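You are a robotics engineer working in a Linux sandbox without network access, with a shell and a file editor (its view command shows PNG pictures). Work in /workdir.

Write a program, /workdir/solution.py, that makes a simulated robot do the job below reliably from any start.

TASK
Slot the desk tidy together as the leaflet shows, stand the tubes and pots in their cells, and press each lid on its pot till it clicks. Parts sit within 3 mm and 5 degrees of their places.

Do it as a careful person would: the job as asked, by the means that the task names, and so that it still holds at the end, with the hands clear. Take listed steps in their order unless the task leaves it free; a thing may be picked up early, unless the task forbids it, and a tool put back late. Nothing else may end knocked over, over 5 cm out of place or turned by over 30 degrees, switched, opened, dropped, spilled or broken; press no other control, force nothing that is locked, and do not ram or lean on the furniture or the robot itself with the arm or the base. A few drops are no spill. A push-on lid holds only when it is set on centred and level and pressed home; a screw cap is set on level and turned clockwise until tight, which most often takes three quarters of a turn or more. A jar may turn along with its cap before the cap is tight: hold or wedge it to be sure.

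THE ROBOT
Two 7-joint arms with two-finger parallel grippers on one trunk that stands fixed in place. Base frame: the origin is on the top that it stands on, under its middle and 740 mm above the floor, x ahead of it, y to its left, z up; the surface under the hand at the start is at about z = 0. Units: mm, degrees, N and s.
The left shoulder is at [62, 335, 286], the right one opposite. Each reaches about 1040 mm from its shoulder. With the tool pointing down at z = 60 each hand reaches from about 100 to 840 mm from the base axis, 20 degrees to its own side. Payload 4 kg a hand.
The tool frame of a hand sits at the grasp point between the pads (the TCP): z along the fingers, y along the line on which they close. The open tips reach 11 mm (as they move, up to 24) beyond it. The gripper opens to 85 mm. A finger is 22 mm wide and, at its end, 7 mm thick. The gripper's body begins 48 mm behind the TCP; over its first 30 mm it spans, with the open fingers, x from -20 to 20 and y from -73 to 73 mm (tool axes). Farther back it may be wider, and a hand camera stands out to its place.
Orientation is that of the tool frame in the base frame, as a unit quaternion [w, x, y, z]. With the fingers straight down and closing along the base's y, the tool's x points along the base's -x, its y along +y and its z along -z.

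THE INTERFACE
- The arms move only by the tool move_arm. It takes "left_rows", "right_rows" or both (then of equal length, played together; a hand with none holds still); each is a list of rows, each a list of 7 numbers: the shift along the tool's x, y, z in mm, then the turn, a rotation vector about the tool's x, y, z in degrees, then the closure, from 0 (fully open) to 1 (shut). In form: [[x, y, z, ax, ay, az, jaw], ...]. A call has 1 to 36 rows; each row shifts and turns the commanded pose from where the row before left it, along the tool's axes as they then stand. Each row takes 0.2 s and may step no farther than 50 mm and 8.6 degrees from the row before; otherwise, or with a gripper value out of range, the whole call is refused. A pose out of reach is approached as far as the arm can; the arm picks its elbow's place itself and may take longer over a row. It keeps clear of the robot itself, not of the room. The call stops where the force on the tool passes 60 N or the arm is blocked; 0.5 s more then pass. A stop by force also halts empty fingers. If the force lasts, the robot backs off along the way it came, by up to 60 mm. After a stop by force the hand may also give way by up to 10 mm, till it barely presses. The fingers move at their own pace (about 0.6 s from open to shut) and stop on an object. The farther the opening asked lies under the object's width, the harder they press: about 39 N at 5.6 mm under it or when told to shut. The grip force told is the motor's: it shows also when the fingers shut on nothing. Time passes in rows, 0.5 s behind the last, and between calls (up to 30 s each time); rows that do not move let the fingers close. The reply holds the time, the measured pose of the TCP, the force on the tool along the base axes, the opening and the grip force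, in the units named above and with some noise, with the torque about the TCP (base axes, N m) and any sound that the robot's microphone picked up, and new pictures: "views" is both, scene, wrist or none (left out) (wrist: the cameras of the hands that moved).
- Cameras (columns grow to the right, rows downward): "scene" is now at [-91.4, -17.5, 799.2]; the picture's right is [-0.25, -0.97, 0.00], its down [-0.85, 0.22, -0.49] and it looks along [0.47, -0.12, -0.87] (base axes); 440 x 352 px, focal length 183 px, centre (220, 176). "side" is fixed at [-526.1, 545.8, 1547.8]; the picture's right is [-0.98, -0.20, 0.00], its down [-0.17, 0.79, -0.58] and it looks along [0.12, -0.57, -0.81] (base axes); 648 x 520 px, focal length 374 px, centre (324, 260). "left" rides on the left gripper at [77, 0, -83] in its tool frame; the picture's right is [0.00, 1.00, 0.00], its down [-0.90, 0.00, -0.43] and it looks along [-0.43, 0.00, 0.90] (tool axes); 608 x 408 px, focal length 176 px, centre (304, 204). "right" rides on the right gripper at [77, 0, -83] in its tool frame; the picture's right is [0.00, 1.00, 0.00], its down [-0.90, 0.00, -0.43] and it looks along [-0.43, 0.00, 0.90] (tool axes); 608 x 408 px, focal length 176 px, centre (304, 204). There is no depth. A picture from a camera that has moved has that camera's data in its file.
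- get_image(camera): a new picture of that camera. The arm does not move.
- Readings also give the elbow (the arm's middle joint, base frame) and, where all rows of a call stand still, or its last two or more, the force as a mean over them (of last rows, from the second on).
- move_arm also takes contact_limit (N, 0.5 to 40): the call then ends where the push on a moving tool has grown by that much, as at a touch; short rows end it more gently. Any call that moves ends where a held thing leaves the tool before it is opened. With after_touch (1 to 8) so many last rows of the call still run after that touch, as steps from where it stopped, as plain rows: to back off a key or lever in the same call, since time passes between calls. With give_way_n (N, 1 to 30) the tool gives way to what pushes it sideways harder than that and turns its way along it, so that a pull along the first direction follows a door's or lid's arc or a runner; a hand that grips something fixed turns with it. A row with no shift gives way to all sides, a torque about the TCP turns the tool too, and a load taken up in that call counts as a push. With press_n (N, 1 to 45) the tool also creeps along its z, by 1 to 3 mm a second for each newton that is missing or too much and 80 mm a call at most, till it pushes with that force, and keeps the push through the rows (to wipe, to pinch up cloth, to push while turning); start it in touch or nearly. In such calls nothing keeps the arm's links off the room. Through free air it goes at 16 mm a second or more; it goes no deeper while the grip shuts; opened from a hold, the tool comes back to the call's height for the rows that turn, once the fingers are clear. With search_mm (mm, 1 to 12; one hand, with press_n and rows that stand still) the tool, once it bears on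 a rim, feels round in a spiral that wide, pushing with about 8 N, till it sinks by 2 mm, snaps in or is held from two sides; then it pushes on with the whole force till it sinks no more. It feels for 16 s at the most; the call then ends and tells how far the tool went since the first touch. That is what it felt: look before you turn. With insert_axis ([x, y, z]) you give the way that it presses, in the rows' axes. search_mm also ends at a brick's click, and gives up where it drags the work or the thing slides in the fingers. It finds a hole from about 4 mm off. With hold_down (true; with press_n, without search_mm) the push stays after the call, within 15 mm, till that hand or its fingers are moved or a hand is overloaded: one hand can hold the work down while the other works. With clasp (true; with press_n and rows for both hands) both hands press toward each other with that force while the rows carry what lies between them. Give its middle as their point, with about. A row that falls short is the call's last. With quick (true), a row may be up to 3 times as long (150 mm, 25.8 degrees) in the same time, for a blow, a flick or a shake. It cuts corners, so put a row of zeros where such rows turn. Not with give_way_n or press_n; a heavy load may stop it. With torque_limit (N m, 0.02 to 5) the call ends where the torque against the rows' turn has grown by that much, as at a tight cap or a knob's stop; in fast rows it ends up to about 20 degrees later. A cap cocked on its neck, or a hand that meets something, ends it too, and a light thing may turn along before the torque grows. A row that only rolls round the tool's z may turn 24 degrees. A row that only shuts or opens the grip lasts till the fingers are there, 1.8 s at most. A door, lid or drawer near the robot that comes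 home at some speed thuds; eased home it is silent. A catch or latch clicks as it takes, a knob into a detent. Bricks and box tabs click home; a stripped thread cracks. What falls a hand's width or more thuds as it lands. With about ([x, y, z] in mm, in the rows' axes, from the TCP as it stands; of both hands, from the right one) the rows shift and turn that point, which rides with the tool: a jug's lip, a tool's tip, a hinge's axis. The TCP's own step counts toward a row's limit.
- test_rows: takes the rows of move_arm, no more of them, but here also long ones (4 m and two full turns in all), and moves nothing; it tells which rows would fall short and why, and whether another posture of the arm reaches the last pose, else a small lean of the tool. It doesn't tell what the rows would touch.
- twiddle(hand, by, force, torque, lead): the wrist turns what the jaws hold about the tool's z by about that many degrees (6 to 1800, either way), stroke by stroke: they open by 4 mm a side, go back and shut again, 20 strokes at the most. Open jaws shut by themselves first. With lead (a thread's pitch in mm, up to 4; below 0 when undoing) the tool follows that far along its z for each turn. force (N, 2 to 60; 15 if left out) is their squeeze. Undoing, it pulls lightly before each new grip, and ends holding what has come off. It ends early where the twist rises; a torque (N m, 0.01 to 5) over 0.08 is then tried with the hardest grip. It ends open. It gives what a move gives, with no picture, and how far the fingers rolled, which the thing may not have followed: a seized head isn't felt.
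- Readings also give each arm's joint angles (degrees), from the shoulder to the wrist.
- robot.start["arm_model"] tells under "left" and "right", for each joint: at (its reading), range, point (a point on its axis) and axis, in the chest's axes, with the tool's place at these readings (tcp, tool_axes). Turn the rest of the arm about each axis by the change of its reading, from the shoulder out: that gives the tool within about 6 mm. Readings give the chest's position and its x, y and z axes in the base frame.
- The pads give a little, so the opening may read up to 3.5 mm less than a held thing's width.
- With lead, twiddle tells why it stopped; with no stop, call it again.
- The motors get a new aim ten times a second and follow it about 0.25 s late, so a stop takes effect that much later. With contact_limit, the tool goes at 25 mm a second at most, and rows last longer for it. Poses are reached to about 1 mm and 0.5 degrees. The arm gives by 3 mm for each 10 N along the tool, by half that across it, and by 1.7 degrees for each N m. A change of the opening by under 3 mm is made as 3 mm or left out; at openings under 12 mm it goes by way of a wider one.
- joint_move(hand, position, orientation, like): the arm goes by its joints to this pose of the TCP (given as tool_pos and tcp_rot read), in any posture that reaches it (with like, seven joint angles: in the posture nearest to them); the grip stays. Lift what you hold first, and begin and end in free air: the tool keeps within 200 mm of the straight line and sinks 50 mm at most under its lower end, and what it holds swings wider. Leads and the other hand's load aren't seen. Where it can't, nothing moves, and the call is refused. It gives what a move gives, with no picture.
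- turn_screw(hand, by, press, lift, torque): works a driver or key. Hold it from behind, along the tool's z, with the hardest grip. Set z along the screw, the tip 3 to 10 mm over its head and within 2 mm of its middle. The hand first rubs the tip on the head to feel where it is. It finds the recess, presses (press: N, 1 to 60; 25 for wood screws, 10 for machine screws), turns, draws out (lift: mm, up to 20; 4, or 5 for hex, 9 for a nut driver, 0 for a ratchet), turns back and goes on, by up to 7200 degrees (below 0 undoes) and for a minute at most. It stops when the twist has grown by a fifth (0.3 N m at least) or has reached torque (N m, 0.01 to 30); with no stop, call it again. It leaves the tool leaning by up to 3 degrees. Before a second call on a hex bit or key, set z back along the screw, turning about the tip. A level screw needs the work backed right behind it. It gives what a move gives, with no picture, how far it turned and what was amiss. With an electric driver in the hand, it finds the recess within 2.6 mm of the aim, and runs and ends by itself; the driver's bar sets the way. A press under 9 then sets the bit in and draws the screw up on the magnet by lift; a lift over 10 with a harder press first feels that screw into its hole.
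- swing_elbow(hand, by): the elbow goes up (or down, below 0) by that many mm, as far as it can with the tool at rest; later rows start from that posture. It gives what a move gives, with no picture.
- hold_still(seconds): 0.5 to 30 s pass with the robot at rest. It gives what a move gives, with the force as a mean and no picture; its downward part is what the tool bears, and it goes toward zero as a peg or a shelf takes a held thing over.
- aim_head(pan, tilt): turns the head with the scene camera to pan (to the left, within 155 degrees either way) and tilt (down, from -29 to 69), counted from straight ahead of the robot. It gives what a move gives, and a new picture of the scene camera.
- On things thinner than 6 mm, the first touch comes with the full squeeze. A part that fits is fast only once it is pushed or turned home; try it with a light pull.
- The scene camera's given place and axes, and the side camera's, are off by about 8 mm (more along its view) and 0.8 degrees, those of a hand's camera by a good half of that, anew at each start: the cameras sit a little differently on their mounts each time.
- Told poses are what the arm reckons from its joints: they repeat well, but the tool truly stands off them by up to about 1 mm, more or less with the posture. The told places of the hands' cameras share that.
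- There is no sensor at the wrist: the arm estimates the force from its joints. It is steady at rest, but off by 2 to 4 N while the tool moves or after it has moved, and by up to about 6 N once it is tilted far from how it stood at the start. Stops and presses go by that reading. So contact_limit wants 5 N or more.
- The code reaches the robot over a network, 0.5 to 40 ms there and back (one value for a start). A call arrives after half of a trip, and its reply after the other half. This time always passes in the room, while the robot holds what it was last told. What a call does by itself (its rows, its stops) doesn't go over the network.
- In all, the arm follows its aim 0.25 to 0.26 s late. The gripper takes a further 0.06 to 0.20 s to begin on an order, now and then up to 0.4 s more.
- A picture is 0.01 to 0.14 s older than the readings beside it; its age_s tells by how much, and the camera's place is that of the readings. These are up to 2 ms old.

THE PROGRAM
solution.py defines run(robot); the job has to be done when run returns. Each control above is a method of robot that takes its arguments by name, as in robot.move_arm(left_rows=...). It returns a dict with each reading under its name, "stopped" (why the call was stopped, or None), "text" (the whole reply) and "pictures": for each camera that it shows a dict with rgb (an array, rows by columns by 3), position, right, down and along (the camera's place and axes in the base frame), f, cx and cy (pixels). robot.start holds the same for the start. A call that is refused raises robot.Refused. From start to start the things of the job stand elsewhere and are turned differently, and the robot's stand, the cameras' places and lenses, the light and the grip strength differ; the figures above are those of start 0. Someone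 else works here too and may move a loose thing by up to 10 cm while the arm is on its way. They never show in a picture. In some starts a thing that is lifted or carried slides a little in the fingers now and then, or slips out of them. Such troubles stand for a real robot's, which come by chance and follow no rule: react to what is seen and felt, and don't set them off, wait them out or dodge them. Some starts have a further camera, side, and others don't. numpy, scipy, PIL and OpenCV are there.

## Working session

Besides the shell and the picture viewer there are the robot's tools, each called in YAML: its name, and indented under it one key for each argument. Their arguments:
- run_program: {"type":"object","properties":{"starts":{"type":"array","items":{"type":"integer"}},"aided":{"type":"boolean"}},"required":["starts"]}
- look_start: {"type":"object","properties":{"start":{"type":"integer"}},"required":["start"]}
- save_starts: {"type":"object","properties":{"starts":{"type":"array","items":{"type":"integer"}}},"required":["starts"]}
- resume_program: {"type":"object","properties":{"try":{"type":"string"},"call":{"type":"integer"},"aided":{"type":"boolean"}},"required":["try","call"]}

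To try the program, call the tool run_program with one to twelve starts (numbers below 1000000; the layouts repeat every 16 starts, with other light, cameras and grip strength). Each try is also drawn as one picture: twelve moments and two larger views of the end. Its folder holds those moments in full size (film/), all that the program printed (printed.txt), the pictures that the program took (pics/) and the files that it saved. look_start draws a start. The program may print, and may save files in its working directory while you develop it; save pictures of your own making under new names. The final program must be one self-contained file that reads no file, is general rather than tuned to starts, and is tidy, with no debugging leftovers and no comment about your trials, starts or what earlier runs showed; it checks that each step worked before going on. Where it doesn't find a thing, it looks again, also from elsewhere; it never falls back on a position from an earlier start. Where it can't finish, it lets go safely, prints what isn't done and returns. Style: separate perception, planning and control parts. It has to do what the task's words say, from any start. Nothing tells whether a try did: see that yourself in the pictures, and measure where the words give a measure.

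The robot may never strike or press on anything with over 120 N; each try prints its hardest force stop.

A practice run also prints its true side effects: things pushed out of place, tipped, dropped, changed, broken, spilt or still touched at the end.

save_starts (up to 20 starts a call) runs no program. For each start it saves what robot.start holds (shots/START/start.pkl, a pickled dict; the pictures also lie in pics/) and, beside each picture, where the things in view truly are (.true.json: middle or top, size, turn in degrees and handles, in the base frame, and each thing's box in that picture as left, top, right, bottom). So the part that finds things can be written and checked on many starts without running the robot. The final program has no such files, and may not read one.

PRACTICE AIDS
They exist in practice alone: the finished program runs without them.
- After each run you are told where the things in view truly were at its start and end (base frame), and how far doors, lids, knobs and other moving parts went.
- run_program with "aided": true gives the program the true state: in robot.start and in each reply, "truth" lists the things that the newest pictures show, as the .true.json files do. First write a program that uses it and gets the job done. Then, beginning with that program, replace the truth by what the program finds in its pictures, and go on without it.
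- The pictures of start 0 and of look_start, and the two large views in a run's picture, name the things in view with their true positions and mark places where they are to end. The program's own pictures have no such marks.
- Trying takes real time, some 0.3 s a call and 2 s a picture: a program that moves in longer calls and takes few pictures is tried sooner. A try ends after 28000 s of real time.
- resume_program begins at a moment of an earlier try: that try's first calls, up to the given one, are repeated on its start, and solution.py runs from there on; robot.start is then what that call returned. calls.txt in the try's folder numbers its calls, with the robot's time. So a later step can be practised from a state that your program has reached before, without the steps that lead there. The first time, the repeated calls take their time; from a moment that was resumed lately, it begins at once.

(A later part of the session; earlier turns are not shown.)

```bash
cd /workdir/dev; rm -rf src_pre_tidy; cp -r src src_pre_tidy; cat > a.py <<'EOF'
from ed import *
# geometry
sub('00','''def apart(first, second):
    """How far two poses are apart as seen from above."""
    return float(np.linalg.norm(first.pos[:2] - second.pos[:2]))''','''def apart(one, other):
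    """How far two poses are apart as seen from above."""
    return float(np.linalg.norm(one.pos[:2] - other.pos[:2]))''')
sub('00','''def first(pair):
    return pair[0]


''','''first = itemgetter(0)


''')
sub('00','''UP = np.array([0.0, 0.0, 1.0])


first =''','''UP = np.array([0.0, 0.0, 1.0])

first =''')
sub('00','from functools import lru_cache, partial\n','from functools import lru_cache, partial\nfrom operator import attrgetter, itemgetter\n')
sub('00','first = itemgetter(0)\n','first = itemgetter(0)\nby_cost = attrgetter("cost")\nby_sureness = attrgetter("sureness")\n')
# kit
sub('10','''        axes = Rotation.align_vectors([math.copysign(1.0, pose.rot[2, 0]) * UP], [pose.rot[:, 0]])[0].as_matrix() @ pose.rot
''','''        axes = shortest_turn(pose.rot[:, 0], upper_face(pose) * UP) @ pose.rot
''')
sub('00','''def about_z(angle):''','''def shortest_turn(start, end):
    return Rotation.align_vectors([end], [start])[0].as_matrix()


def about_z(angle):''')
sub('10','''@dataclass(eq=False)
class Panel(Part):''','''def upper_face(pose):
    """Toward which end of its x a lying or leaning panel has its upper face: 1 or -1."""
    return math.copysign(1.0, pose.rot[2, 0])


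@dataclass(eq=False)
class Panel(Part):''')
sub('10','''        return np.r_[circle(CUP_RADIUS, PLUG, 12), circle(CUP_RADIUS, LID_DISC, 12), circle(KNOB_RADIUS, self.height, 6)]''',
'''        return np.r_[cylinder(CUP_RADIUS, PLUG, LID_DISC, 12), circle(KNOB_RADIUS, self.height, 6)]''')
sub('10','np.r_[circle(CUP_RADIUS, 0.0, 12), circle(CUP_RADIUS, self.height, 12)]','cylinder(CUP_RADIUS, 0.0, self.height, 12)')
sub('10','''SLOPING), Rack("rack of slotted''','''SLOPING),
         Rack("rack of slotted''')
sub('10','''        return [self.base.apply(block(BASE_HALF, top)), *(pose.apply(block(rack.half, top)) for rack, pose in self.racks.items())]''',
'''        racks = [pose.apply(block(rack.half, top)) for rack, pose in self.racks.items()]
        return [self.base.apply(block(BASE_HALF, top)), *racks]''')
# view
sub('20','''    window = np.hanning(len(steps) + 2)[1:-1]
''','''    window = np.hanning(len(steps) + 2)[1:-1]
    window /= window.sum()
''')
sub('20','''(shades - (shades @ window / window.sum())[..., None]) @ (window * np.exp(2j * np.pi * steps)) / window.sum()''',
 '''(shades - (shades @ window)[..., None]) @ (window * np.exp(2j * np.pi * steps))''')
sub('20','''reach + 0.5, blockers) for view in views for panel, placed in panels]''','''reach + 0.5, blockers)
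                    for view in views for panel, placed in panels]''')
sub('22','count=1, apart=20.0','count=1, spacing=20.0')
sub('22','self.y[at]) < apart]','self.y[at]) < spacing]')
sub('25','count=8, apart=10.0','count=8, spacing=10.0')
sub('25','''    return max(fits, key=lambda fit: tidy_likelihood(fit, views, [*blockers, *scene.solids()]) - 0.01 * apart(fit.pose, scene.base))''',
'''    blockers = [*blockers, *scene.solids()]
    return max(fits, key=lambda fit: tidy_likelihood(fit, views, blockers) - 0.01 * apart(fit.pose, scene.base))''')
sub('26','''    places = Area(*TABLE, 3.0).search(views, tray_edges(rack, 0.7 * RACK_TOP, REDNESS), np.arange(0.0, 180.0, 3.0), 6, 40.0)''',
'''    rim = tray_edges(rack, 0.7 * RACK_TOP, REDNESS)
    places = Area(*TABLE, 3.0).search(views, rim, np.arange(0.0, 180.0, 3.0), count=6, spacing=40.0)''')
sub('26','''    sureness = fit.share(within=1.2) * min(1.0, fit.count(within=1.2) / 16) * colour_share(part, views, fit.pose, blockers)
    if isinstance(part, Lid):
        sureness *= min(1.0, 6.0 * fit.share(KNOB, within=1.2))
    return Sighting(sureness * (0.7 if isinstance(part, Lid) else 1.0), fit.pose)''',
'''    shape = fit.share(within=1.2) * min(1.0, fit.count(within=1.2) / 16)
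    if isinstance(part, Lid):
        shape *= 0.7 * min(1.0, 6.0 * fit.share(KNOB, within=1.2))
    return Sighting(shape * colour_share(part, views, fit.pose, blockers), fit.pose)''')
sub('26','''    edges = top_edges(part)
    places = [place.at_height(z) for _, place in area.search(views, replace(edges, points=edges.points + z * UP), count=8)''',
'''    places = [place.at_height(z) for _, place in area.search(views, top_edges(part).shifted(z * UP), count=8)''')
sub('26','key=lambda sighting: sighting.sureness','key=by_sureness')
sub('20','''    def __len__(self):
        return len(self.points)
''','''    def __len__(self):
        return len(self.points)

    def shifted(self, by):
        return replace(self, points=self.points + by)
''')
sub('25','''            rim = circle_edge(CUP_BORE, part.height, -1.0, label=RIM_EDGE, count=24)
            edges += replace(rim, points=rim.points + pose.pos)''','''            edges += circle_edge(CUP_BORE, part.height, -1.0, label=RIM_EDGE, count=24).shifted(pose.pos)''')
sub('25','GROOVE_EDGE, SIDE_EDGE','''# ======================================================================================
# Perception: the base
# ======================================================================================

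GROOVE_EDGE, SIDE_EDGE''')
sub('26','def tray_edges(','''# ======================================================================================
# Perception: racks and standing parts
# ======================================================================================

def tray_edges(''')
sub('27','def brownness(rgb):','''# ======================================================================================
# Perception: fallen parts
# ======================================================================================

def brownness(rgb):''')
sub('27','def fit_held_by_edges(','''# ======================================================================================
# Perception: held parts
# ======================================================================================

def fit_held_by_edges(''')
sub('27','''        rays = view.camera.apply(np.dstack([(np.dstack([columns, rows]) - view.centre) / view.focal, np.ones_like(rows)]))''',
'''        sideways = (np.dstack([columns, rows]) - view.centre) / view.focal
        rays = view.camera.apply(np.dstack([sideways, np.ones_like(rows)]))''')
sub('27','''        self.witnesses = [Witness(view, scene, [*scene.solids(but=unlike), *map(Solid, scene.leaflets())]) for view in views]''',
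'''        look_alikes = [*scene.solids(but=unlike), *map(Solid, scene.leaflets())]
        self.witnesses = [Witness(view, scene, look_alikes) for view in views]''')
sub('27','''        return np.mean([witness.colour(inside).mean(1) - witness.halo(corners) for witness in self.witnesses], 0) - unlikely''',
'''        scores = [witness.colour(inside).mean(1) - witness.halo(corners) for witness in self.witnesses]
        return np.mean(scores, 0) - unlikely''')
sub('27','''"""Random poses round a place, most of them such as things come to rest in; with a yaw, leaning ones about along it."""''',
'''"""Random poses round a place, mostly such as things come to rest in; with a yaw, leaning ones along it."""''')
sub('27','''            angles, rest = np.c_[uniform(-60, 60), uniform(-2, 2), yaw + uniform(-6, 6)], uniform(RACK_FLOOR, BASE_TOP + 2.0)''',
'''            angles = np.c_[uniform(-60, 60), uniform(-2, 2), yaw + uniform(-6, 6)]
            rest = uniform(RACK_FLOOR, BASE_TOP + 2.0)''')
sub('27','''        bodies, ends = [cylinder(CUP_RADIUS, 0.0, part.height)], circle_edge(CUP_BORE, part.height * (eye[2] > 0.0), -1.0)''',
'''        bodies = [cylinder(CUP_RADIUS, 0.0, part.height)]
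        ends = circle_edge(CUP_BORE, part.height * (eye[2] > 0.0), -1.0)''')
sub('27','''    return fit_edges(views, partial(edges_any_way, part), guess, [*slack[:5], slack[5] * len(panels)], reaches, blockers,
                     panels=panels)''','''    slack = slack if panels else [*slack[:5], 0.0]
    return fit_edges(views, partial(edges_any_way, part), guess, slack, reaches, blockers, panels=panels)''')
sub('27','''        score, colour = (search.scores(fit.pose.apply([part.middle]), fit.pose.rot[None], sharp)[0] for sharp in (True, False))''',
'''        score, colour = (search.scores(fit.pose.apply([part.middle]), fit.pose.rot[None], sharp)[0]
                         for sharp in (True, False))''')
sub('27','''slack=(0.3, 6, 6, 8, 0, 0)) for z in''','''slack=(0.3, 6, 6, 8, 0, 0))
                     for z in''')
sub('27','''    total = 0.0
    for view in views:
        facing = unit(pose.local(view.camera.pos) - pot.height * UP)[2]
        disc, rim = (np.log(view.colours(pose.apply(points + pot.height * UP), blockers)[:, 0] + 6.0)
                     for points in (np.r_[circle(5.0, 0.0, 6), circle(11.0, 0.0, 12)], circle(CUP_RADIUS - 1.8, 0.0, 24)))''',
'''    rings = np.r_[circle(5.0, pot.height, 6), circle(11.0, pot.height, 12)], circle(CUP_RADIUS - 1.8, pot.height)
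    total = 0.0
    for view in views:
        facing = unit(pose.local(view.camera.pos) - pot.height * UP)[2]
        disc, rim = (np.log(view.colours(pose.apply(points), blockers)[:, 0] + 6.0) for points in rings)''')
sub('27','''"""Which end of a cup is its top: a pot's is open; a tube's is the higher one, or the farther from where it last was."""''',
'''"""Which end of a cup is its top: a pot's is open; a tube's is the higher, or the farther from its last place."""''')
sub('27','''reaches=(4, 2, 1.5), slack=(1, 9, 9, 9, 0.5, 0.5))''','''reaches=(4, 2, 1.5),
                        slack=(1, 9, 9, 9, 0.5, 0.5))''')
sub('28','''    points = np.stack(np.broadcast_arrays(panel.zigzag + np.array([-1.3, 0.0, 1.3]), along[:, None], panel.top(along)[:, None]), -1)''',
'''    across = panel.zigzag + np.array([-1.3, 0.0, 1.3])
    points = np.stack(np.broadcast_arrays(across, along[:, None], panel.top(along)[:, None]), -1)''')
sub('28','''            ray = (edge - pivot) * np.exp(1j * np.radians(slips[:, 2:])) + pivot + slips[:, :1] + 1j * slips[:, 1:2] - eye''',
'''            slipped = (edge - pivot) * np.exp(1j * np.radians(slips[:, 2:])) + pivot + slips[:, :1] + 1j * slips[:, 1:2]
            ray = slipped - eye''')
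sub('28','''    A slip is a shift along the panel, a shift up it and a turn about the pads."""''','''    A slip is a shift along the panel, a shift up it and a turn about the pads.  Points in the
    panel's plane are complex numbers here."""''')
# planning
sub('35','''        ways = [(0.9 * (DEEPEST - depth) + 0.5 * abs(along) + 3.0 * (heading < 0), hold(part.top(along), depth, heading, 0, along))''',
'''        ways = [(0.9 * (DEEPEST - depth) + 0.5 * abs(along) + 3.0 * (heading < 0),
                 hold(part.top(along), depth, heading, 0.0, along))''')
sub('35','''    squared = Rotation.align_vectors([np.sign(grasp.rot[0, 1]) * np.array([1.0, 0.0, 0.0])], [grasp.rot[:, 1]])[0]
    return Pose(grasp.pos * [0, 1, 1], squared.as_matrix() @ grasp.rot)''','''    squared = shortest_turn(grasp.rot[:, 1], [np.sign(grasp.rot[0, 1]), 0.0, 0.0])
    return Pose(grasp.pos * [0, 1, 1], squared @ grasp.rot)''')
sub('35','''near(points, pose.pos)), (target, release_opening''','''near(points, pose.pos)),
            (target, release_opening''')
sub('35','''"""Where the finger tips just straddle the top edge of a leaning panel, turned as for a grasp once it is stood up."""''',
'''"""Where the finger tips just straddle a leaning panel's top edge, turned as for a grasp once it stands up."""''')
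sub('35','''            section = pose.apply([[x, along, z] for x in (-BOARD / 2, BOARD / 2) for z in (0.0, panel.top(along))]) @ axes''',
'''            corners = [[x, along, z] for x in (-BOARD / 2, BOARD / 2) for z in (0.0, panel.top(along))]
            section = pose.apply(corners) @ axes''')
sub('35','about_z(90.0 * math.copysign(1.0, pose.rot[2, 0]) * giver.mirror)','about_z(90.0 * upper_face(pose) * giver.mirror)')
sub('35','''        cost = (pose_cost(giver, tool, width + 11.0, near(points, pose.pos)) + pose_cost(giver, holding, width, points[:0])
''','''        cost = (pose_cost(giver, tool, width + 11.0, near(points, pose.pos)) + pose_cost(giver, holding, width)
''')
sub('35','def pose_cost(arm, tool, opening, points):','def pose_cost(arm, tool, opening, points=np.zeros((0, 3))):')
sub('35','pose_cost(taker, tools[1], FULL_OPENING, np.zeros((0, 3)))','pose_cost(taker, tools[1], FULL_OPENING)')
sub('35','below = -math.copysign(1.0, pose.rot[2, 0])','below = -upper_face(pose)')
sub('35','key=lambda pinch: pinch.cost','key=by_cost')
cut('35','def plan_drag(','    lowest = min(BASE_TOP','''def presses_on(panel, pose, arms, points):
    """The ways for shut fingers to bear on a fallen panel's upper face, as drags that go nowhere yet."""
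    for arm, along, share, heading in itertools.product(arms, (0, -25, 25), (0.5, 0.3, 0.7), range(0, 360, 30)):
        spot = pose.apply([upper_face(pose) * BOARD / 2, along, share * panel.top(along)])
        tool = pointing_down(spot + tip_reach(0.0) * UP, heading)
        yield Drag(arm, tool, None, pose_cost(arm, tool, 0.0, points) + 0.1 * abs(along) + 20.0 * abs(share - 0.5))


def plan_drag(panel, scene, arms):
    """How to drag a fallen panel so that it comes to lie flat, with room for the fingers at its edges."""
    pose, points = scene.loose[panel], near(obstacles(panel, scene, arms), scene.loose[panel].pos)
    press = min(presses_on(panel, pose, arms, points), key=by_cost)
''')
sub('35','or face * pose.rot[:, 0] @ shift','or upper_face(pose) * pose.rot[:, 0] @ shift')
sub('35','''points) for tool, width in edge_grips(panel, moved) for arm in arms)''','''points)
                        for tool, width in edge_grips(panel, moved) for arm in arms)''')
sub('35','key=lambda drag: drag.cost','key=by_cost')
cut('35','def plan_standing_up(','    best = Pinch(None','''def cross_grips(part, pose, scene, arms, points):
    """Grips across a fallen cup or lid: (cost, arm, the tool's pose, how far it leans toward the part's top)."""
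    toward_top, width = bearing(pose.rot[:, 2]), 2 * CUP_RADIUS
    centres = pose.apply([part.filling().mean(0), *[(part.height - 16.0) * UP] * isinstance(part, Cup)])
    things = np.r_[near(points, centres[0]), floor(scene, centres[0], 150.0, 10.0)]
    for arm, centre, lean, side, deep in itertools.product(arms, centres, range(-15, 61, 15), (1, -1), (10.0, 4.0)):
        tool = pointing_down(centre, toward_top + 90.0 + 90.0 * side, side * lean)
        tool = tool @ level(0.0, 0.0, deep - tip_reach(width))
        yield pose_cost(arm, tool, width + 11.0, things) + 10.0 - deep, arm, tool, lean


def free_stands(places, scene, points):
    """Those of the places that have room for a cup on the bare table, each with the points on what is round it."""
    for place in places:
        things = np.r_[near(points, place), floor(scene, place, 150.0, 10.0)]
        if np.all((things[:, 2] < 1.0) | (np.linalg.norm((things - place)[:, :2], axis=1) > CUP_RADIUS + 8.0)):
            yield place * [1, 1, 0], things


def plan_standing_up(part, places, scene, arms):
    """How to grip a fallen cup or lid and set it down at a free one of the places, turned as far up as can be."""
    pose, points = scene.loose[part], obstacles(part, scene, arms)
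    toward_top, width = bearing(pose.rot[:, 2]), 2 * CUP_RADIUS
    stands, grips = list(free_stands(places, scene, points))[-4:], cross_grips(part, pose, scene, arms, points)
''')
sub('35','''    count = max(1, math.ceil(max(np.linalg.norm(goal.pos - start.pos) / step, (abs(spin) + np.linalg.norm(rest)) / 8.4)))''',
'''    way, angle = np.linalg.norm(goal.pos - start.pos), abs(spin) + np.linalg.norm(rest)
    count = max(1, math.ceil(way / step), math.ceil(angle / 8.4))''')
sub('35','''            cost = pose_cost(arm, tool, FULL_OPENING, points)
            if -50.0 < (eye - place) @ tool.rot[:, 0] < 110.0 and apart(tool, kept_off(arm, tool)) < 1.0 and cost < 15.0:''',
'''            cost, in_view = pose_cost(arm, tool, FULL_OPENING, points), -50.0 < (eye - place) @ tool.rot[:, 0] < 110.0
            if in_view and apart(tool, kept_off(arm, tool)) < 1.0 and cost < 15.0:''')
sub('35','''def calibration_poses(arm, base):
    """Poses that show the base from all round, in the order that turns the wrist least."""''','''def in_turn(arm, poses):
    """The poses in the order that turns the wrist least."""
    return sorted(poses, key=arm.roll, reverse=bool(arm.joints[6] > 0))


def calibration_poses(arm, base):
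    """Poses that show the base from all round."""''')
sub('35','''    return sorted(poses, key=arm.roll, reverse=bool(arm.joints[6] > 0))


def overview''','''    return in_turn(arm, poses)


def overview''')
sub('35','''sorted((pose for pose in poses if arm.posture(pose) is not None), key=arm.roll, reverse=bool(arm.joints[6] > 0))''',
'''in_turn(arm, [pose for pose in poses if arm.posture(pose) is not None])''')
sub('35','def overview_poses(arm, place, distance=300.0):','def overview_poses(arm, place, distance):')
sub('35','''# Planning
''','''# Planning: grips
''')
sub('35','def straight(start, goal','''# ======================================================================================
# Planning: ways and viewpoints
# ======================================================================================

def straight(start, goal''')
sub('35','''@dataclass
class Pinch:''','''# ======================================================================================
# Planning: fallen parts
# ======================================================================================

@dataclass
class Pinch:''')
sub('40','# Control\n','# Control: an arm\n')
# job
sub('50','class Stuck(Exception):','''# ======================================================================================
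# Control: the job
# ======================================================================================

class Stuck(Exception):''')
sub('50','''        self.scene.loose.update({part: sighting.pose for part, sighting in sightings.items() if sighting.sureness > SURE})''',
'''        self.scene.loose.update({part: seen.pose for part, seen in sightings.items() if seen.sureness > SURE})''')
sub('50','''        sightings = [find_round(views, part, area, self.scene, z) for z, area in ((0.0, Area(*TABLE)), (BASE_TOP, around(place, 150.0)))
                     if not isinstance(part, Panel)]''','''        grounds = [] if isinstance(part, Panel) else [(Area(*TABLE), 0.0), (around(place, 150.0), BASE_TOP)]
        sightings = [find_round(views, part, area, self.scene, z) for area, z in grounds]''')
sub('50','key=lambda sighting: sighting.sureness','key=by_sureness',0)
sub('50','''"""Where the views show a loose part, about where it was, and how far its top leans aside; None if it is gone."""''',
'''"""A loose part's pose about where it was (None if it is gone), and how far its top leans aside."""''')
sub('50','''"""Looks straight down on a fitted part.  Returns its pose in the base's frame; None if it isn't at its place."""''',
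'''"""Looks straight down on a fitted part.  Returns its pose in the base's frame; None if it isn't there."""''')
sub('50','''        self.go((spun(planned_at, plan.spin_from) @ plan.grasp).at_height(max(LOOKING_HEIGHT, planned_at.pos[2] + 150.0)))''',
'''        tool = spun(planned_at, plan.spin_from) @ plan.grasp
        self.go(tool.at_height(max(LOOKING_HEIGHT, planned_at.pos[2] + 150.0)))''')
sub('50','''"""Straddles the top edge of a panel that has strayed, swings it upright and grips it.  Returns whether that worked."""''',
'''"""Straddles a strayed panel's top edge, swings it upright and grips it.  Returns whether that worked."""''')
sub('50','''        for self.thorough in (False, True) if len(parts) > 1 else (True,):
            for part in parts:
                if part not in self.scene.fitted:
                    with contextlib.suppress(*[Baffled] * (not self.thorough)):
                        if part in self.strayed:
                            self.scene.loose.pop(part, None)
                        self.fit(part)
''','''        for thorough in (False, True) if len(parts) > 1 else (True,):
            self.thorough = thorough
            for part in parts:
                if part in self.scene.fitted:
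                    continue
                if part in self.strayed:
                    self.scene.loose.pop(part, None)
                try:
                    self.fit(part)
                except Baffled:
                    if thorough:
                        raise
''')
sub('50','''        for self.arm in self.arms:
            with''','''        for arm in self.arms:
            self.arm = arm
            with''')
sub('50','''        print(f"Not finished: {trouble}.  Not fitted:", ", ".join(part.name for part in PARTS if part not in job.scene.fitted))''',
'''        missing = ", ".join(part.name for part in PARTS if part not in job.scene.fitted)
        print(f"Not finished: {trouble}.  Not fitted: {missing or 'none'}.")''')
sub('50','''    def slot_sloping(self, panel, target):
''','''    def slot_sloping(self, panel, target):
        """Tilts the held panel into its groove, feeling to the sides if it catches.  Returns whether it is in."""
''')
sub('50','''    def lower_in(self, part, target):
''','''    def lower_in(self, part, target):
        """Lowers the held part into its place, feeling to the sides if it catches.  Returns whether it is in."""
''')
sub('50','''    def press_on(self, lid, target):
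''','''    def press_on(self, lid, target):
        """Sets the held lid on its pot and presses it.  Returns whether it has clicked."""
''')
sub('50','''    def fit(self, part):
''','''    def fit(self, part):
        """Goes on till the part is seen to be in its place."""
''')
sub('50','''    def set_camera_true(self, views):
''','''    def set_camera_true(self, views):
        """Finds the base and, from close views of it, how the camera sits on the hand.  Returns those views."""
''')
sub('50','''    def locate_rack(self, rack, views, close_views):
''','''    def locate_rack(self, rack, views, close_views):
        """Enters a rack and its panels in the scene."""
''')
sub('50','''    def give_up_grip(self, opening, way_out):
''','''    def give_up_grip(self, opening, way_out):
        """Draws back from a grip that has failed, and keeps later grips off that spot."""
''')
EOF
python3 a.py && cd src && awk 'length>120 {print FILENAME":"FNR":"$0}' *.py; cd /workdir; dev/final.sh; python3 - <<'EOF'
import ast,re,collections
s=open('/workdir/solution.py').read(); t=ast.parse(s)
names=collections.Counter(re.findall(r'[A-Za-z_]\w*',s))
for n in ast.walk(t):
    if isinstance(n,(ast.FunctionDef,ast.ClassDef)) and names[n.name]<2: print('unused def',n.name)
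    if isinstance(n,ast.FunctionDef):
        st={x.id for x in ast.walk(n) if isinstance(x,ast.Name) and isinstance(x.ctx,ast.Store)}|{a.arg for a in n.args.args}
        ld={x.id for x in ast.walk(n) if isinstance(x,ast.Name) and isinstance(x.ctx,ast.Load)}
        for v in st-ld-{'_','self'}: print('unused var',n.name,v)
for n in t.body:
    if isinstance(n,ast.Assign):
        for x in ast.walk(n.targets[0]):
            if isinstance(x,ast.Name) and names[x.id]<2: print('unused const',x.id)
    if isinstance(n,(ast.Import,ast.ImportFrom)):
        for a in n.names:
            if names[a.asname or a.name]<2: print('unused import',a.name)
import builtins
g={}
exec(compile(s,'solution','exec'),g)
import symtable
def walk(tb):
    for y in tb.get_symbols():
        if y.is_global() and y.is_referenced() and y.get_name() not in g and not hasattr(builtins,y.get_name()): print('undefined',tb.get_name(),y.get_name())
    for c in tb.get_children(): walk(c)
walk(symtable.symtable(s,'s','exec'))
EOF
```

```text
2530 solution.py
unused def __post_init__
unused def __matmul__
unused def __add__
unused def __radd__
unused var __radd__ nothing
unused def __getitem__
unused def __len__
undefined top number
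undefined top u
undefined top name
undefined top row
undefined top height
undefined top column
undefined top pot
undefined top step
undefined top part
undefined top self
undefined top y
```

```bash
cd /workdir/dev; cat sy.py dd.py dv.py; cat g2.py | head -40
```

```text
from dv import *
def setup(s):
    st=pickle.load(open(f'/workdir/shots/{s}/start.pkl','rb')); rb=types.SimpleNamespace(start=st); arms=[Arm(rb,'right'),Arm(rb,'left')]
    T=truth(s); b=T['grooved base']; sc=Scene(level(*b['centre'][:2],0,b['yaw']))
    ys=T['medium slotted panel']['centre'][1]; sc.racks={RACKS[0]:level(355,ys+212,0,-90),RACKS[1]:level(470,ys,0)}
    for p in PARTS:
        n=p.name.replace(' tube',' pen tube').replace(' pot',' little pot' if p in POTS else ' pot')
        if isinstance(p,Panel): sc.loose[p]=sc.seat(p)
        elif n in T: sc.loose[p]=level(*T[n]['centre'][:2],0)
    return sc,arms
from dv import *
import functools
@functools.lru_cache(1)
def vs(run): return views(run)
def cases(runs):
    out=[]
    for run in runs:
        f=rundir(run)+'/scenes.pkl'
        last=0
        if not os.path.exists(f): continue
        with open(f,'rb') as fh:
            while True:
                try: d=pickle.load(fh)
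                except EOFError: break
                P={p.name:p for p in PARTS}
                sc=Scene(Pose(*d['base']),{r:Pose(*p) for r,p in zip(RACKS,d['racks'])},{P[n]:Pose(*q) for n,q in d['loose'].items()},{P[n]:P[n].home for n in d['fitted']})
                V=vs(run)[:d['n']]; k=0
                if run[0]==15:
                    while k<6 and 'overview' in V[-1-k].tag: k+=1
                else:
                    while 'look_round' in V[-1-k].tag and d['n']-k>last: k+=1
                last=d['n']
                T=sorted(d['truth'],key=lambda t:min([-np.linalg.norm(q.apply([0,0,36.5])-t['centre']) for p,q in sc.poses().items() if p in SLOPING],key=abs,default=0))
                out.append(types.SimpleNamespace(run=run,n=d['n'],part=P[d['part']],scene=sc,views=V[-k:] if k else [],place=d['place'],truth=T[0] if T else None))
    return out
R15=[(15,s) for s in range(44,52)]
import sys,pickle,glob,numpy as np,cv2,types,os
sys.path.insert(0,'/workdir/dev')
src=''.join(open(f).read() for f in sorted(glob.glob('/workdir/dev/src/*.py')))
open('/tmp/sol_mod.py','w').write(src); sys.path.insert(0,'/tmp')
from sol_mod import *
import sol_mod
NOTES={}
sol_mod.note=lambda t,*a: NOTES.__setitem__(t,a)
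from vt import save
np.set_printoptions(precision=2,suppress=True,linewidth=200)
def rundir(n):
    if isinstance(n,tuple): return sorted(glob.glob(f'/workdir/runs/{int(n[0]):03d}_start{n[1]}'))[0]
    if isinstance(n,str): return sorted(glob.glob(f'/workdir/runs/*_start{n}'))[-1]
    return sorted(glob.glob(f'/workdir/runs/{int(n):03d}_*'))[0]
def truth(s):
    import json
    return {(t['name'] if t['name']!='sloping panel' else f"sl{i}"):t for i,t in enumerate(json.load(open(f'/workdir/shots/{s%16}/pics/000_scene.true.json'))['things'])}
def views(n,mount=None):
    out=[]
    with open(rundir(n)+'/views.pkl','rb') as fh:
        while True:
            try: d=pickle.load(fh)
            except EOFError: break
            v=View(dict(rgb=d['rgb'],f=d['f'],cx=304,cy=204),Pose(*d['tool']),d['opening'],Pose(*d['mount']))
            v.tag,v.side,v.time,v.truth=d['tag'],d['side'],d['time'],d['truth']; out.append(v)
    for s in('left','right'):
        vs=[v for v in out if v.side==s]
        for v in vs: v.remount(vs[-1].mount)
    return out
def pic(v,sc=1.5,crop=None,gain=1,pts=(),mask=False,text=None):
    im=v.rgb.copy()
    if gain!=1: im=255*(im/255)**(1/gain)
    if mask: im[v.free==0]=im[v.free==0]*[1,.6,.6]+[40,0,0]
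    x0,y0,x1,y1=crop or (0,0,608,408)
    im=np.clip(cv2.resize(im[y0:y1,x0:x1],None,fx=sc,fy=sc,interpolation=cv2.INTER_CUBIC),0,255).astype(np.uint8)
    for P,col in pts:
        P=np.asarray(P,float)
        if not len(P): continue
        q=v.project(P) if P.shape[-1]==3 else P
        for a in q.reshape(-1,2):
            if np.abs(a).max()<3000: cv2.circle(im,(int(((a[0]+.5-x0)*sc-.5)*16),int(((a[1]+.5-y0)*sc-.5)*16)),16,col,-1,cv2.LINE_AA,4)
    if text: cv2.putText(im,str(text),(3,14),0,0.5,(255,255,0),1)
    return im
def flat(v,frame,ur,vr,res=4,gain=1,grid=10):
    a=np.arange(ur[0],ur[1],1/res);b=np.arange(vr[1],vr[0],-1/res)
    P=frame.apply(np.stack(np.broadcast_arrays(a[None],b[:,None],0.),-1))
    im=np.clip(v.pick(v.rgb,v.project(P),cv2.INTER_CUBIC),0,255)
    im=(255*(im/255.)**(1/gain)).astype(np.uint8)
    if grid:
        for g in range(int(np.ceil(ur[0]/grid))*grid,int(ur[1]),grid):
            c=int((g-ur[0])*res); cv2.putText(im,str(g),(c-10,12),0,0.33,(0,255,255),1)
            for h in range(int(np.ceil(vr[0]/grid))*grid,int(vr[1]),grid):
                r=int((vr[1]-h)*res); cv2.circle(im,(c,r),1,(0,255,255),-1)
        for h in range(int(np.ceil(vr[0]/grid))*grid,int(vr[1]),grid):
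            r=int((vr[1]-h)*res); cv2.putText(im,str(h),(2,r+4),0,0.33,(0,255,255),1)
    return im
from dd import *
runs=R15+[(17,s) for s in range(56,60)]+[(18,20)]+[(19,s) for s in range(60,64)]
G0=Search.guesses
def mid(p): return np.array([0,0,36.5 if p in SLOPING else p.height/2])
def each(part):
    for run in runs[part::2]:
        G=pickle.load(open(f'/tmp/g_{run[0]}_{run[1]}.pkl','rb'))
        for c in cases([run]):
            if c.n in G:
                c.guesses=[Pose(*g) for g in G[c.n]]
                t=c.truth
                if t and c.part in SLOPING and min([np.linalg.norm(q.apply([0,0,36.5])-t['centre']) for p,q in c.scene.poses().items() if p in SLOPING],default=99)<6: t=None
                c.t=t; c.present=bool(t) and np.linalg.norm((t['centre']-c.place)[:2])<130
                yield c
def err(c,pose): return np.linalg.norm(pose.apply(mid(c.part))-c.t['centre'])+abs(pose.tilt-c.t['tilt'])/3 if c.t else 999
if __name__=='__main__':
    R=[]
    for c in each(int(sys.argv[1])):
        if len(sys.argv)<3: Search.guesses=lambda self,p,r,yaw=None,count=8: c.guesses if yaw is None else G0(self,p,r,yaw,count)
        J=[]; sol_mod.note=lambda t,*a: J.append(a)
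        s=find_any_way(c.views,c.part,c.scene,c.place,150.)
        S=Search(c.views,c.part,c.scene)
        rows=[]
        for _,fit,score,fav in J:
            n=len(c.views); col=S.scores(fit.pose.apply([c.part.middle]),fit.pose.rot[None],sharp=False)[0]
            rows.append((err(c,fit.pose),fit.share(),fit.count(),score,col,fav,fit.count(FLUTES),sum(m.expected for m in fit.matches[n:]),fit.count(NOTCHES),sum(Fit(fit.pose,[m]).count()>12 for m in fit.matches[:n]),fit.pose is s.pose,s.sureness))
        R.append((c.run,c.n,c.present,np.array(rows,float)))
    pickle.dump(R,open(f'/tmp/r{sys.argv[1]}.pkl','wb'))
```

```bash
cd /workdir/dev; cat > lint.py <<'EOF'
import ast,re,collections,builtins
s=open('/workdir/solution.py').read(); t=ast.parse(s)
names=collections.Counter(re.findall(r'[A-Za-z_]\w*',s))
g={}; exec(compile(s,'solution','exec'),g)
local={x.id for x in ast.walk(t) if isinstance(x,ast.Name) and isinstance(x.ctx,ast.Store)}|{a.arg for a in ast.walk(t) if isinstance(a,ast.arg)}|{n.name for n in ast.walk(t) if isinstance(n,(ast.FunctionDef,ast.ExceptHandler))}
for n in ast.walk(t):
    if isinstance(n,(ast.FunctionDef,ast.ClassDef)) and names[n.name]<2 and n.name[:2]!='__': print('unused def',n.name)
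    if isinstance(n,ast.FunctionDef):
        st={x.id for x in ast.walk(n) if isinstance(x,ast.Name) and isinstance(x.ctx,ast.Store)}|{a.arg for a in n.args.args}
        ld={x.id for x in ast.walk(n) if isinstance(x,ast.Name) and isinstance(x.ctx,ast.Load)}
        for v in st-ld-{'_','self','nothing'}: print('unused var',n.name,v)
    if isinstance(n,ast.Name) and n.id not in g and n.id not in local and not hasattr(builtins,n.id): print('undefined',n.id)
for n in t.body:
    if isinstance(n,ast.Assign):
        for x in ast.walk(n.targets[0]):
            if isinstance(x,ast.Name) and names[x.id]<2: print('unused const',x.id)
    if isinstance(n,(ast.Import,ast.ImportFrom)):
        for a in n.names:
            if names[a.asname or a.name]<2: print('unused import',a.name)
for i,l in enumerate(s.split('\n')):
    if len(l)>120: print('long',i+1)
EOF
python3 lint.py
cat > a.py <<'EOF'
import sys,glob,pickle,types,json,importlib,numpy as np
def load(d,name):
    open(f'/tmp/{name}.py','w').write(''.join(open(f).read() for f in sorted(glob.glob(f'/workdir/dev/{d}/*.py')))); sys.path.insert(0,'/tmp'); return importlib.import_module(name)
out=[]
for M in (load('src_pre_tidy','m_old'),load('src','m_new')):
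    st=pickle.load(open('/workdir/shots/3/start.pkl','rb')); rb=types.SimpleNamespace(start=st); arms=[M.Arm(rb,'right'),M.Arm(rb,'left')]
    T={t['name']:t for t in json.load(open('/workdir/shots/3/pics/000_scene.true.json'))['things']}
    b=T['grooved base']; sc=M.Scene(M.level(*b['centre'][:2],0,b['yaw'])); ys=T['medium slotted panel']['centre'][1]
    sc.racks={M.RACKS[0]:M.level(355,ys+212,0,-90),M.RACKS[1]:M.level(470,ys,0)}
    for p in M.PARTS:
        n=p.name.replace(' tube',' pen tube').replace(' pot',' little pot' if p in M.POTS else ' pot')
        if isinstance(p,M.Panel): sc.loose[p]=sc.seat(p)
        elif n in T: sc.loose[p]=M.level(*T[n]['centre'][:2],0)
    r=[]
    p=M.SLOPING[1]; sc.loose[p]=p.laid_flat(M.Pose([200,250,10],M.about_z(40)@M.turn([0,-70,0])),2)
    q=M.plan_handover(p,sc,arms); r+=[q.cost,*q.tool.pos,*q.goal.rot.ravel()]
    q=M.plan_drag(p,sc,arms); r+=[q.cost,*q.tool.pos,*q.shift]
    p=M.POTS[0]; was=sc.loose[p].pos; sc.loose[p]=M.Pose([300,20,22],M.about_z(20)@M.turn([0,90,0]))
    q=M.plan_standing_up(p,[was,np.array([300.,20,22])],sc,arms); r+=[q.cost,*q.tool.pos,*q.goal.pos]
    r+=[len(M.route(arms[0],M.pointing_down([200,-100,200],120),200))]+list(M.between_pads(M.SLOPING[0],M.pointing_down([1,2,3],85,3)).rot.ravel())
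    r+=list(np.ravel([x.pos for x in M.calibration_poses(arms[0],sc.base)+M.overview_poses(arms[1],np.array([300.,0,0]),400)+M.ring_poses(arms[0],np.array([300.,0,0]),M.obstacles(None,sc,arms))]))
    out.append(np.array(r))
print(len(out[0]),np.abs(out[0]-out[1]).max())
EOF
python3 a.py; (timeout 550 python3 g2.py 0 & timeout 550 python3 g2.py 1; wait) 2>&1 | tail -3; cat g3.py | head -20
```

```text
import pickle,numpy as np
np.set_printoptions(precision=2,suppress=True,linewidth=200)
R=pickle.load(open('/tmp/r0.pkl','rb'))+pickle.load(open('/tmp/r1.pkl','rb'))
R.sort(key=lambda r:r[:2])
def rep(name,f,verbose=False):
    good=[];bad=[];miss=0
    for run,n,present,A in R:
        e,sh,cnt,score,col,fav,fl,fle,nt,nv,ch,su=A.T
        if f: sure,rank=f(sh,cnt,score,col,fav,fl,fle,nt,nv)
        else: sure,rank=su,ch
        i=rank.argmax()
        (good if e[i]<5 else bad).append(sure[i])
        if present and e[i]>=5: miss+=1
        if verbose and (e[i]>=5 and (present or sure[i]>.2) or e[i]<5 and sure[i]<.35): print(' ',run,n,present,round(sure[i],2),A[i,:10],'best',A[e.argmin(),:10] if e.min()<5 else round(e.min()))
    print(name,'good',len(good),np.percentile(good,[0,10,50]),'bad',len(bad),np.sort(bad)[-8:],'miss',miss)
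if __name__=='__main__': rep('as is',None,True)Traceback (most recent call last):
  File "/workdir/dev/a.py", line 16, in <module>
    q=M.plan_handover(p,sc,arms); r+=[q.cost,*q.tool.pos,*q.goal.rot.ravel()]
                                      ^^^^^^
AttributeError: 'NoneType' object has no attribute 'cost'
```

```bash
cd /workdir/dev; sed -i 's/M.Pose(\[200,250,10\]/M.Pose([330,30,10]/; s/q=M.plan_handover(p,sc,arms); r+=\[q.cost,\*q.tool.pos,\*q.goal.rot.ravel()\]/q=M.plan_handover(p,sc,arms); print(q and q.cost); r+=[q.cost,*q.tool.pos,*q.goal.rot.ravel()] if q else []/' a.py; python3 a.py; ls -la /tmp/r0.pkl /tmp/r1.pkl; python3 g3.py
```

```text
4.9688533059508755
4.9688533059508755
79 0.0
-rw-r--r-- 1 agent agent 137039 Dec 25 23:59 /tmp/r0.pkl
-rw-r--r-- 1 agent agent 105206 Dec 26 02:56 /tmp/r1.pkl
  (15, 45) 25 True 0.55 [ 12.57   0.74 498.     1.39   0.71   1.     0.     0.   117.     6.  ] best 8
  (15, 50) 53 True 0.41 [ 14.18   0.85 463.     0.32  -0.1    1.   135.   142.     0.     6.  ] best 14
  (17, 58) 155 False 0.29 [  5.52   0.66 287.     0.63   0.11   1.     0.     0.    92.     5.  ] best [  4.32   0.48 215.     0.62   0.03   1.1    0.     0.    81.     5.  ]
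  (17, 58) 160 True 0.02 [113.45   0.45 162.     0.34  -0.2    1.     5.    75.    12.     5.  ] best [  3.3    0.29 119.    -0.36  -0.6    1.     1.    12.     9.     4.  ]
  (19, 61) 39 True 0.14 [ 15.65   0.63 214.     0.26  -0.12   1.    23.    72.    23.     5.  ] best [  2.67   0.62 183.     0.35  -0.09   1.    16.    75.    15.     5.  ]
  (19, 61) 44 True 0.13 [178.9    0.74 215.     0.61  -0.28   1.     6.    56.    18.     4.  ] best 78
  (19, 61) 59 True 0.24 [  1.97   0.74 213.     0.53   0.01   1.    20.    85.    25.     4.  ] best [  1.97   0.74 213.     0.53   0.01   1.    20.    85.    25.     4.  ]
  (19, 61) 64 True 0.17 [ 73.9    0.65 238.     0.59  -0.08   1.    19.    85.    21.     5.  ] best 23
  (19, 61) 89 True 0.27 [  9.82   0.69 168.     0.33  -0.07   1.    60.    76.    45.     3.  ] best 10
as is good 71 [0.24 0.55 0.7 ] bad 31 [0.14 0.17 0.19 0.19 0.27 0.29 0.41 0.55] miss 7
```

```bash
cd /workdir; sed -i 's/else PARTS\[10:\]/else PARTS[7:]/' dev/drops.py; dev/build.sh dev/rec.py dev/drops.py; rm -rf /tmp/src_023; cp -r dev/src /tmp/src_023; df -h /workdir | tail -1; du -sh runs
```

```text
2681 solution.py
/dev/vda        252G  8.4G   73G  11% /
6.9G	runs
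```

run_program:
  starts: [72,73,74,75]
  aided: true

```text
start 72: the program ran to its end; ended at 1140 s after 631 calls; force stops 1, the hardest at 63 N; side effects: none; picture: runs/023_start72/film.png
truly, at the start (base frame, mm): grooved base middle [202.0, 18.0, 8.0], turned 117.0 degrees; sloping panel middle [355.0, 263.0, 43.0], turned -90.0 degrees; sloping panel middle [355.0, 229.0, 43.0], turned -90.0 degrees; sloping panel middle [355.0, 195.0, 43.0], turned -90.0 degrees; sloping panel middle [355.0, 161.0, 43.0], turned -90.0 degrees; low slotted panel middle [436.0, 0.0, 23.0], turned -90.0 degrees; medium slotted panel middle [470.0, 0.0, 30.0], turned -90.0 degrees; tall slotted panel middle [504.0, 0.0, 37.0], turned -90.0 degrees; blue pen tube middle [513.0, -268.0, 56.0], turned -125.0 degrees; teal pen tube middle [496.0, -161.0, 50.0], turned 161.0 degrees; purple pen tube middle [376.0, -147.0, 44.0], turned -110.0 degrees; red little pot middle [375.0, 86.0, 31.0], turned -72.0 degrees; orange little pot middle [296.0, -193.0, 31.0], turned -15.0 degrees; yellow little pot middle [336.0, -293.0, 31.0], turned 27.0 degrees; red pot lid middle [175.0, 219.0, 13.0], turned -20.0 degrees; orange pot lid middle [420.0, 308.0, 13.0], turned -66.0 degrees
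truly, at the end (base frame, mm): grooved base middle [201.0, 18.0, 8.0], turned 119.0 degrees; sloping panel middle [243.0, -54.0, 44.0], turned 119.0 degrees; sloping panel middle [215.0, -5.0, 44.0], turned 119.0 degrees; sloping panel middle [188.0, 44.0, 44.0], turned 119.0 degrees; sloping panel middle [160.0, 92.0, 44.0], turned 119.0 degrees; low slotted panel middle [436.0, 0.0, 23.0], turned -90.0 degrees; medium slotted panel middle [202.0, 19.0, 39.0], turned -60.0 degrees; tall slotted panel middle [153.0, -8.0, 46.0], turned -61.0 degrees; blue pen tube middle [513.0, -268.0, 56.0], turned -125.0 degrees; teal pen tube middle [496.0, -161.0, 50.0], turned 161.0 degrees; purple pen tube middle [376.0, -147.0, 44.0], turned -110.0 degrees; red little pot middle [375.0, 86.0, 31.0], turned -72.0 degrees; orange little pot middle [296.0, -193.0, 31.0], turned -15.0 degrees; yellow little pot middle [336.0, -293.0, 31.0], turned 27.0 degrees; red pot lid middle [175.0, 219.0, 13.0], turned -20.0 degrees; orange pot lid middle [420.0, 308.0, 13.0], turned -66.0 degrees
Not finished: the low slotted panel was not found.  Not fitted: low slotted panel, purple tube, teal tube, blue tube, red pot, orange pot, yellow pot, red pot lid, orange pot lid, yellow pot lid.
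time 1140.3 views 177

start 73: the program ran to its end; ended at 849 s after 513 calls; force stops 0; side effects: tidy purple is still touched; picture: runs/023_start73/film.png
truly, at the start (base frame, mm): grooved base middle [327.0, -75.0, 8.0], turned -94.0 degrees; sloping panel middle [355.0, 163.0, 43.0], turned -90.0 degrees; sloping panel middle [355.0, 129.0, 43.0], turned -90.0 degrees; sloping panel middle [355.0, 95.0, 43.0], turned -90.0 degrees; sloping panel middle [355.0, 61.0, 43.0], turned -90.0 degrees; low slotted panel middle [436.0, -100.0, 23.0], turned -90.0 degrees; medium slotted panel middle [470.0, -100.0, 30.0], turned -90.0 degrees; tall slotted panel middle [504.0, -100.0, 37.0], turned -90.0 degrees; blue pen tube middle [487.0, -275.0, 56.0], turned -76.0 degrees; teal pen tube middle [270.0, -322.0, 50.0], turned 73.0 degrees; purple pen tube middle [361.0, -226.0, 44.0], turned -154.0 degrees; red little pot middle [198.0, -233.0, 31.0], turned -57.0 degrees; orange little pot middle [161.0, -131.0, 31.0], turned -34.0 degrees; yellow little pot middle [402.0, -354.0, 31.0], turned 113.0 degrees; red pot lid middle [115.0, -1.0, 13.0], turned 41.0 degrees; orange pot lid middle [476.0, 77.0, 13.0], turned 81.0 degrees
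truly, at the end (base frame, mm): grooved base middle [328.0, -77.0, 8.0], turned -95.0 degrees; sloping panel middle [335.0, 6.0, 44.0], turned -95.0 degrees; sloping panel middle [330.0, -50.0, 44.0], turned -95.0 degrees; sloping panel middle [325.0, -106.0, 44.0], turned -95.0 degrees; sloping panel middle [321.0, -161.0, 44.0], turned -95.0 degrees; low slotted panel middle [272.0, -73.0, 32.0], turned -95.0 degrees; medium slotted panel middle [328.0, -78.0, 39.0], turned -95.0 degrees; tall slotted panel middle [384.0, -82.0, 46.0], turned -95.0 degrees; blue pen tube middle [361.0, -25.0, 71.0], turned 8.0 degrees; teal pen tube middle [355.0, -81.0, 65.0], turned 171.0 degrees; purple pen tube middle [353.0, 476.0, 327.0], turned -126.0 degrees; red little pot middle [198.0, -233.0, 31.0], turned -57.0 degrees; orange little pot middle [161.0, -131.0, 31.0], turned -34.0 degrees; yellow little pot middle [402.0, -354.0, 31.0], turned 113.0 degrees; red pot lid middle [115.0, -1.0, 13.0], turned 41.0 degrees; orange pot lid middle [476.0, 77.0, 13.0], turned 81.0 degrees
Not finished: the left arm didn't get through (fell short).  Not fitted: purple tube, red pot, orange pot, yellow pot, red pot lid, orange pot lid, yellow pot lid.
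time 848.8 views 126

start 74: the program ran to its end; ended at 2089 s after 1157 calls; force stops 0; side effects: none; picture: runs/023_start74/film.png
truly, at the start (base frame, mm): grooved base middle [333.0, 15.0, 8.0], turned -88.0 degrees; sloping panel middle [355.0, 263.0, 43.0], turned -90.0 degrees; sloping panel middle [355.0, 229.0, 43.0], turned -90.0 degrees; sloping panel middle [355.0, 195.0, 43.0], turned -90.0 degrees; sloping panel middle [355.0, 161.0, 43.0], turned -90.0 degrees; low slotted panel middle [436.0, 0.0, 23.0], turned -90.0 degrees; medium slotted panel middle [470.0, 0.0, 30.0], turned -90.0 degrees; tall slotted panel middle [504.0, 0.0, 37.0], turned -90.0 degrees; blue pen tube middle [333.0, -306.0, 56.0], turned -151.0 degrees; teal pen tube middle [411.0, -260.0, 50.0], turned 49.0 degrees; purple pen tube middle [100.0, 87.0, 44.0], turned -77.0 degrees; red little pot middle [166.0, -59.0, 31.0], turned -156.0 degrees; orange little pot middle [288.0, -179.0, 31.0], turned -42.0 degrees; yellow little pot middle [98.0, -147.0, 31.0], turned 44.0 degrees; red pot lid middle [200.0, 109.0, 13.0], turned 15.0 degrees; orange pot lid middle [383.0, -166.0, 13.0], turned -162.0 degrees
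truly, at the end (base frame, mm): grooved base middle [335.0, 16.0, 8.0], turned -88.0 degrees; sloping panel middle [333.0, 101.0, 44.0], turned -88.0 degrees; sloping panel middle [335.0, 45.0, 44.0], turned -88.0 degrees; sloping panel middle [337.0, -11.0, 44.0], turned -88.0 degrees; sloping panel middle [339.0, -67.0, 44.0], turned -88.0 degrees; low slotted panel middle [280.0, 15.0, 32.0], turned -88.0 degrees; medium slotted panel middle [336.0, 17.0, 39.0], turned -88.0 degrees; tall slotted panel middle [392.0, 19.0, 46.0], turned -88.0 degrees; blue pen tube middle [361.0, 71.0, 71.0], turned -110.0 degrees; teal pen tube middle [362.0, 16.0, 65.0], turned 111.0 degrees; purple pen tube middle [363.0, -39.0, 59.0], turned -54.0 degrees; red little pot middle [306.0, 71.0, 46.0], turned -174.0 degrees; orange little pot middle [306.0, 14.0, 46.0], turned 74.0 degrees; yellow little pot middle [310.0, -41.0, 46.0], turned 66.0 degrees; red pot lid middle [306.0, 71.0, 84.0], turned 39.0 degrees; orange pot lid middle [320.0, 4.0, 90.0], turned -110.0 degrees
Not finished: the orange pot lid was not found.  Not fitted: orange pot lid.
time 2088.8 views 288

start 75: the program ran to its end; ended at 1897 s after 1175 calls; force stops 0; side effects: none; picture: runs/023_start75/film.png
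truly, at the start (base frame, mm): grooved base middle [310.0, -54.0, 8.0], turned -86.0 degrees; sloping panel middle [355.0, 213.0, 43.0], turned -90.0 degrees; sloping panel middle [355.0, 179.0, 43.0], turned -90.0 degrees; sloping panel middle [355.0, 145.0, 43.0], turned -90.0 degrees; sloping panel middle [355.0, 111.0, 43.0], turned -90.0 degrees; low slotted panel middle [436.0, -50.0, 23.0], turned -90.0 degrees; medium slotted panel middle [470.0, -50.0, 30.0], turned -90.0 degrees; tall slotted panel middle [504.0, -50.0, 37.0], turned -90.0 degrees; blue pen tube middle [574.0, -342.0, 56.0], turned -114.0 degrees; teal pen tube middle [470.0, -226.0, 50.0], turned -97.0 degrees; purple pen tube middle [375.0, -238.0, 44.0], turned -7.0 degrees; red little pot middle [168.0, -248.0, 31.0], turned 24.0 degrees; orange little pot middle [164.0, -167.0, 31.0], turned 118.0 degrees; yellow little pot middle [495.0, -314.0, 31.0], turned -78.0 degrees; red pot lid middle [124.0, 59.0, 13.0], turned -70.0 degrees; orange pot lid middle [478.0, 91.0, 13.0], turned -90.0 degrees
truly, at the end (base frame, mm): grooved base middle [325.0, -54.0, 8.0], turned -84.0 degrees; sloping panel middle [317.0, 29.0, 44.0], turned -84.0 degrees; sloping panel middle [322.0, -27.0, 44.0], turned -84.0 degrees; sloping panel middle [327.0, -82.0, 44.0], turned -84.0 degrees; sloping panel middle [333.0, -138.0, 44.0], turned -84.0 degrees; low slotted panel middle [269.0, -60.0, 32.0], turned -84.0 degrees; medium slotted panel middle [325.0, -54.0, 39.0], turned -84.0 degrees; tall slotted panel middle [380.0, -49.0, 46.0], turned -84.0 degrees; blue pen tube middle [347.0, 4.0, 71.0], turned -47.0 degrees; teal pen tube middle [352.0, -52.0, 65.0], turned 134.0 degrees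; purple pen tube middle [357.0, -108.0, 59.0], turned 130.0 degrees; red little pot middle [291.0, -2.0, 46.0], turned 118.0 degrees; orange little pot middle [296.0, -58.0, 46.0], turned 135.0 degrees; yellow little pot middle [302.0, -114.0, 46.0], turned -84.0 degrees; red pot lid middle [291.0, -2.0, 84.0], turned -55.0 degrees; orange pot lid middle [296.0, -58.0, 84.0], turned -110.0 degrees
time 1897.1 views 283
```

```bash
cd /workdir; cat dev/lg.sh; dev/lg.sh 023_start72 | cut -c1-230 | awk '/PART medium/{f=1} f' | head -70
```

```text
sed -E 's/array//g; s/ +/ /g; s/\[ /[/g; s/ \]/]/g; s/\. / /g; s/\.\]/]/g; s/-0 /0 /g' /workdir/runs/$1/log.txt
706 v118 PART medium slotted panel right 546 [0 -44 38.3] 0 0.0 0.0
713 v119 confirm s0.88 n141 fl25 own s1.00 n24 fl24 err[1.3 -1.5 -0] tilt0
720 v120 confirm s0.77 n184 fl18 own s1.00 n36 fl36 err[1.4 -1.6 -0] tilt0
722 v120 grip [470.9 42.4 44] F[-1 -0.5 2.9] op4.1 
727 v122 track s0.96 n186 fl60 moved [-0.3 -0.5] berr[0.8 1.9] -0.5 SLIP[0 1 -0.4 0.7 0 0] held err[0.6 -2.7 0] tilt0
730 v123 track s0.71 n83 fl22 moved [0.4 0.3] berr[0.5 1.6] -0.5 held err[0.6 -1.5 0.5] tilt1
739 v124 seated [0.2 0.1 0.6] 0.2 [181.2 56.6 52.7] F[-0.8 0.2 2.7] op4.1 held err[0.4 -0.9 0.2] tilt0
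747 v125 track s0.72 n141 fl51 moved [2 0.5] berr[-1.2 1.3] -0.3 
747 v125 inspect medium slotted panel s0.91 n21 fl21 [0 -1.4] TRUE[0.4 -1.4 0] tilt0
747 v125 PART low slotted panel right 812 [0 44 44.3] 0 0.0 0.0
753 v126 confirm s0.85 n180 fl1 own s0.38 n9 fl9 err[70 1 -5.3] tilt0
757 v127 confirm s0.63 n213 fl4 own s0.24 n11 fl11 err[69.1 -1.8 -0] tilt0
757 v127 missed [503.1 -45 50.4] F[-0.3 0.7 2.6] op20.0 
787 v132 searched low slotted panel 0.12 [541.6 -6.8 17.8] 11 err[104 -7.9 1.8] tilt0
823 v137 searched low slotted panel 0.18 [555.2 7.5 2.9] 75 err[50.7 5.8 -126.8] tilt0
859 v142 searched low slotted panel 0.13 [547.2 -67.6 -0.7] 5 err[112.6 -67.6 -2] tilt0
901 v147 searched low slotted panel 0.54 [573.3 114.9 33.6] 151 err[115.6 -113.5 60] tilt0
928 v150 ! at 63 N (the readings are from after the stop); the commanded pose is now the measured one [] [680.8 166.6 248.2] [16 51 -2 38 5 91 47]
933 v152 searched low slotted panel 0.27 [443.7 9.4 13.8] 17 err[10 9.5 -10.4] tilt0
959 v154 track s0.62 n226 fl163 moved [0.3 -1.1] berr[-1.5 2.4] -0.7 
959 v154 searched low slotted panel 0.19 [264.6 50.2 12.6] 23 err[-111.3 128.6 38.5] tilt0
1008 v159 track s0.74 n792 fl313 moved [-0.1 0.6] berr[-1.4 1.8] -0.3 
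1008 v159 searched low slotted panel 0.04 [243.4 100.7 4.4] 18 err[-111.7 179.1 38.1] tilt0
1022 v159 swing [48 11 10 110 -2 59 103] -> [-11 -1 18 98 0 84 39] [-0.2 0.3 0.6] 4.2 None
1049 v164 searched low slotted panel 0.15 [451.8 -401 33.3] 107 err[-104.9 18.5 370.1] tilt0
1085 v169 searched low slotted panel 0.18 [519.7 -517.8 22.8] 90 err[0.2 86.7 -534.3] tilt0
1104 v171 track s0.67 n282 fl136 moved [-0.1 -0.3] berr[-1.3 2.1] -0.3 
1104 v171 searched low slotted panel 0.27 [334.8 323 50.8] 128 err[-170.4 109.7 255.5] tilt0
1125 v175 searched low slotted panel 0.22 [433.8 445.9 11.2] 49 err[5.1 -446.1 -14.2] tilt0
1140 v176 END
```

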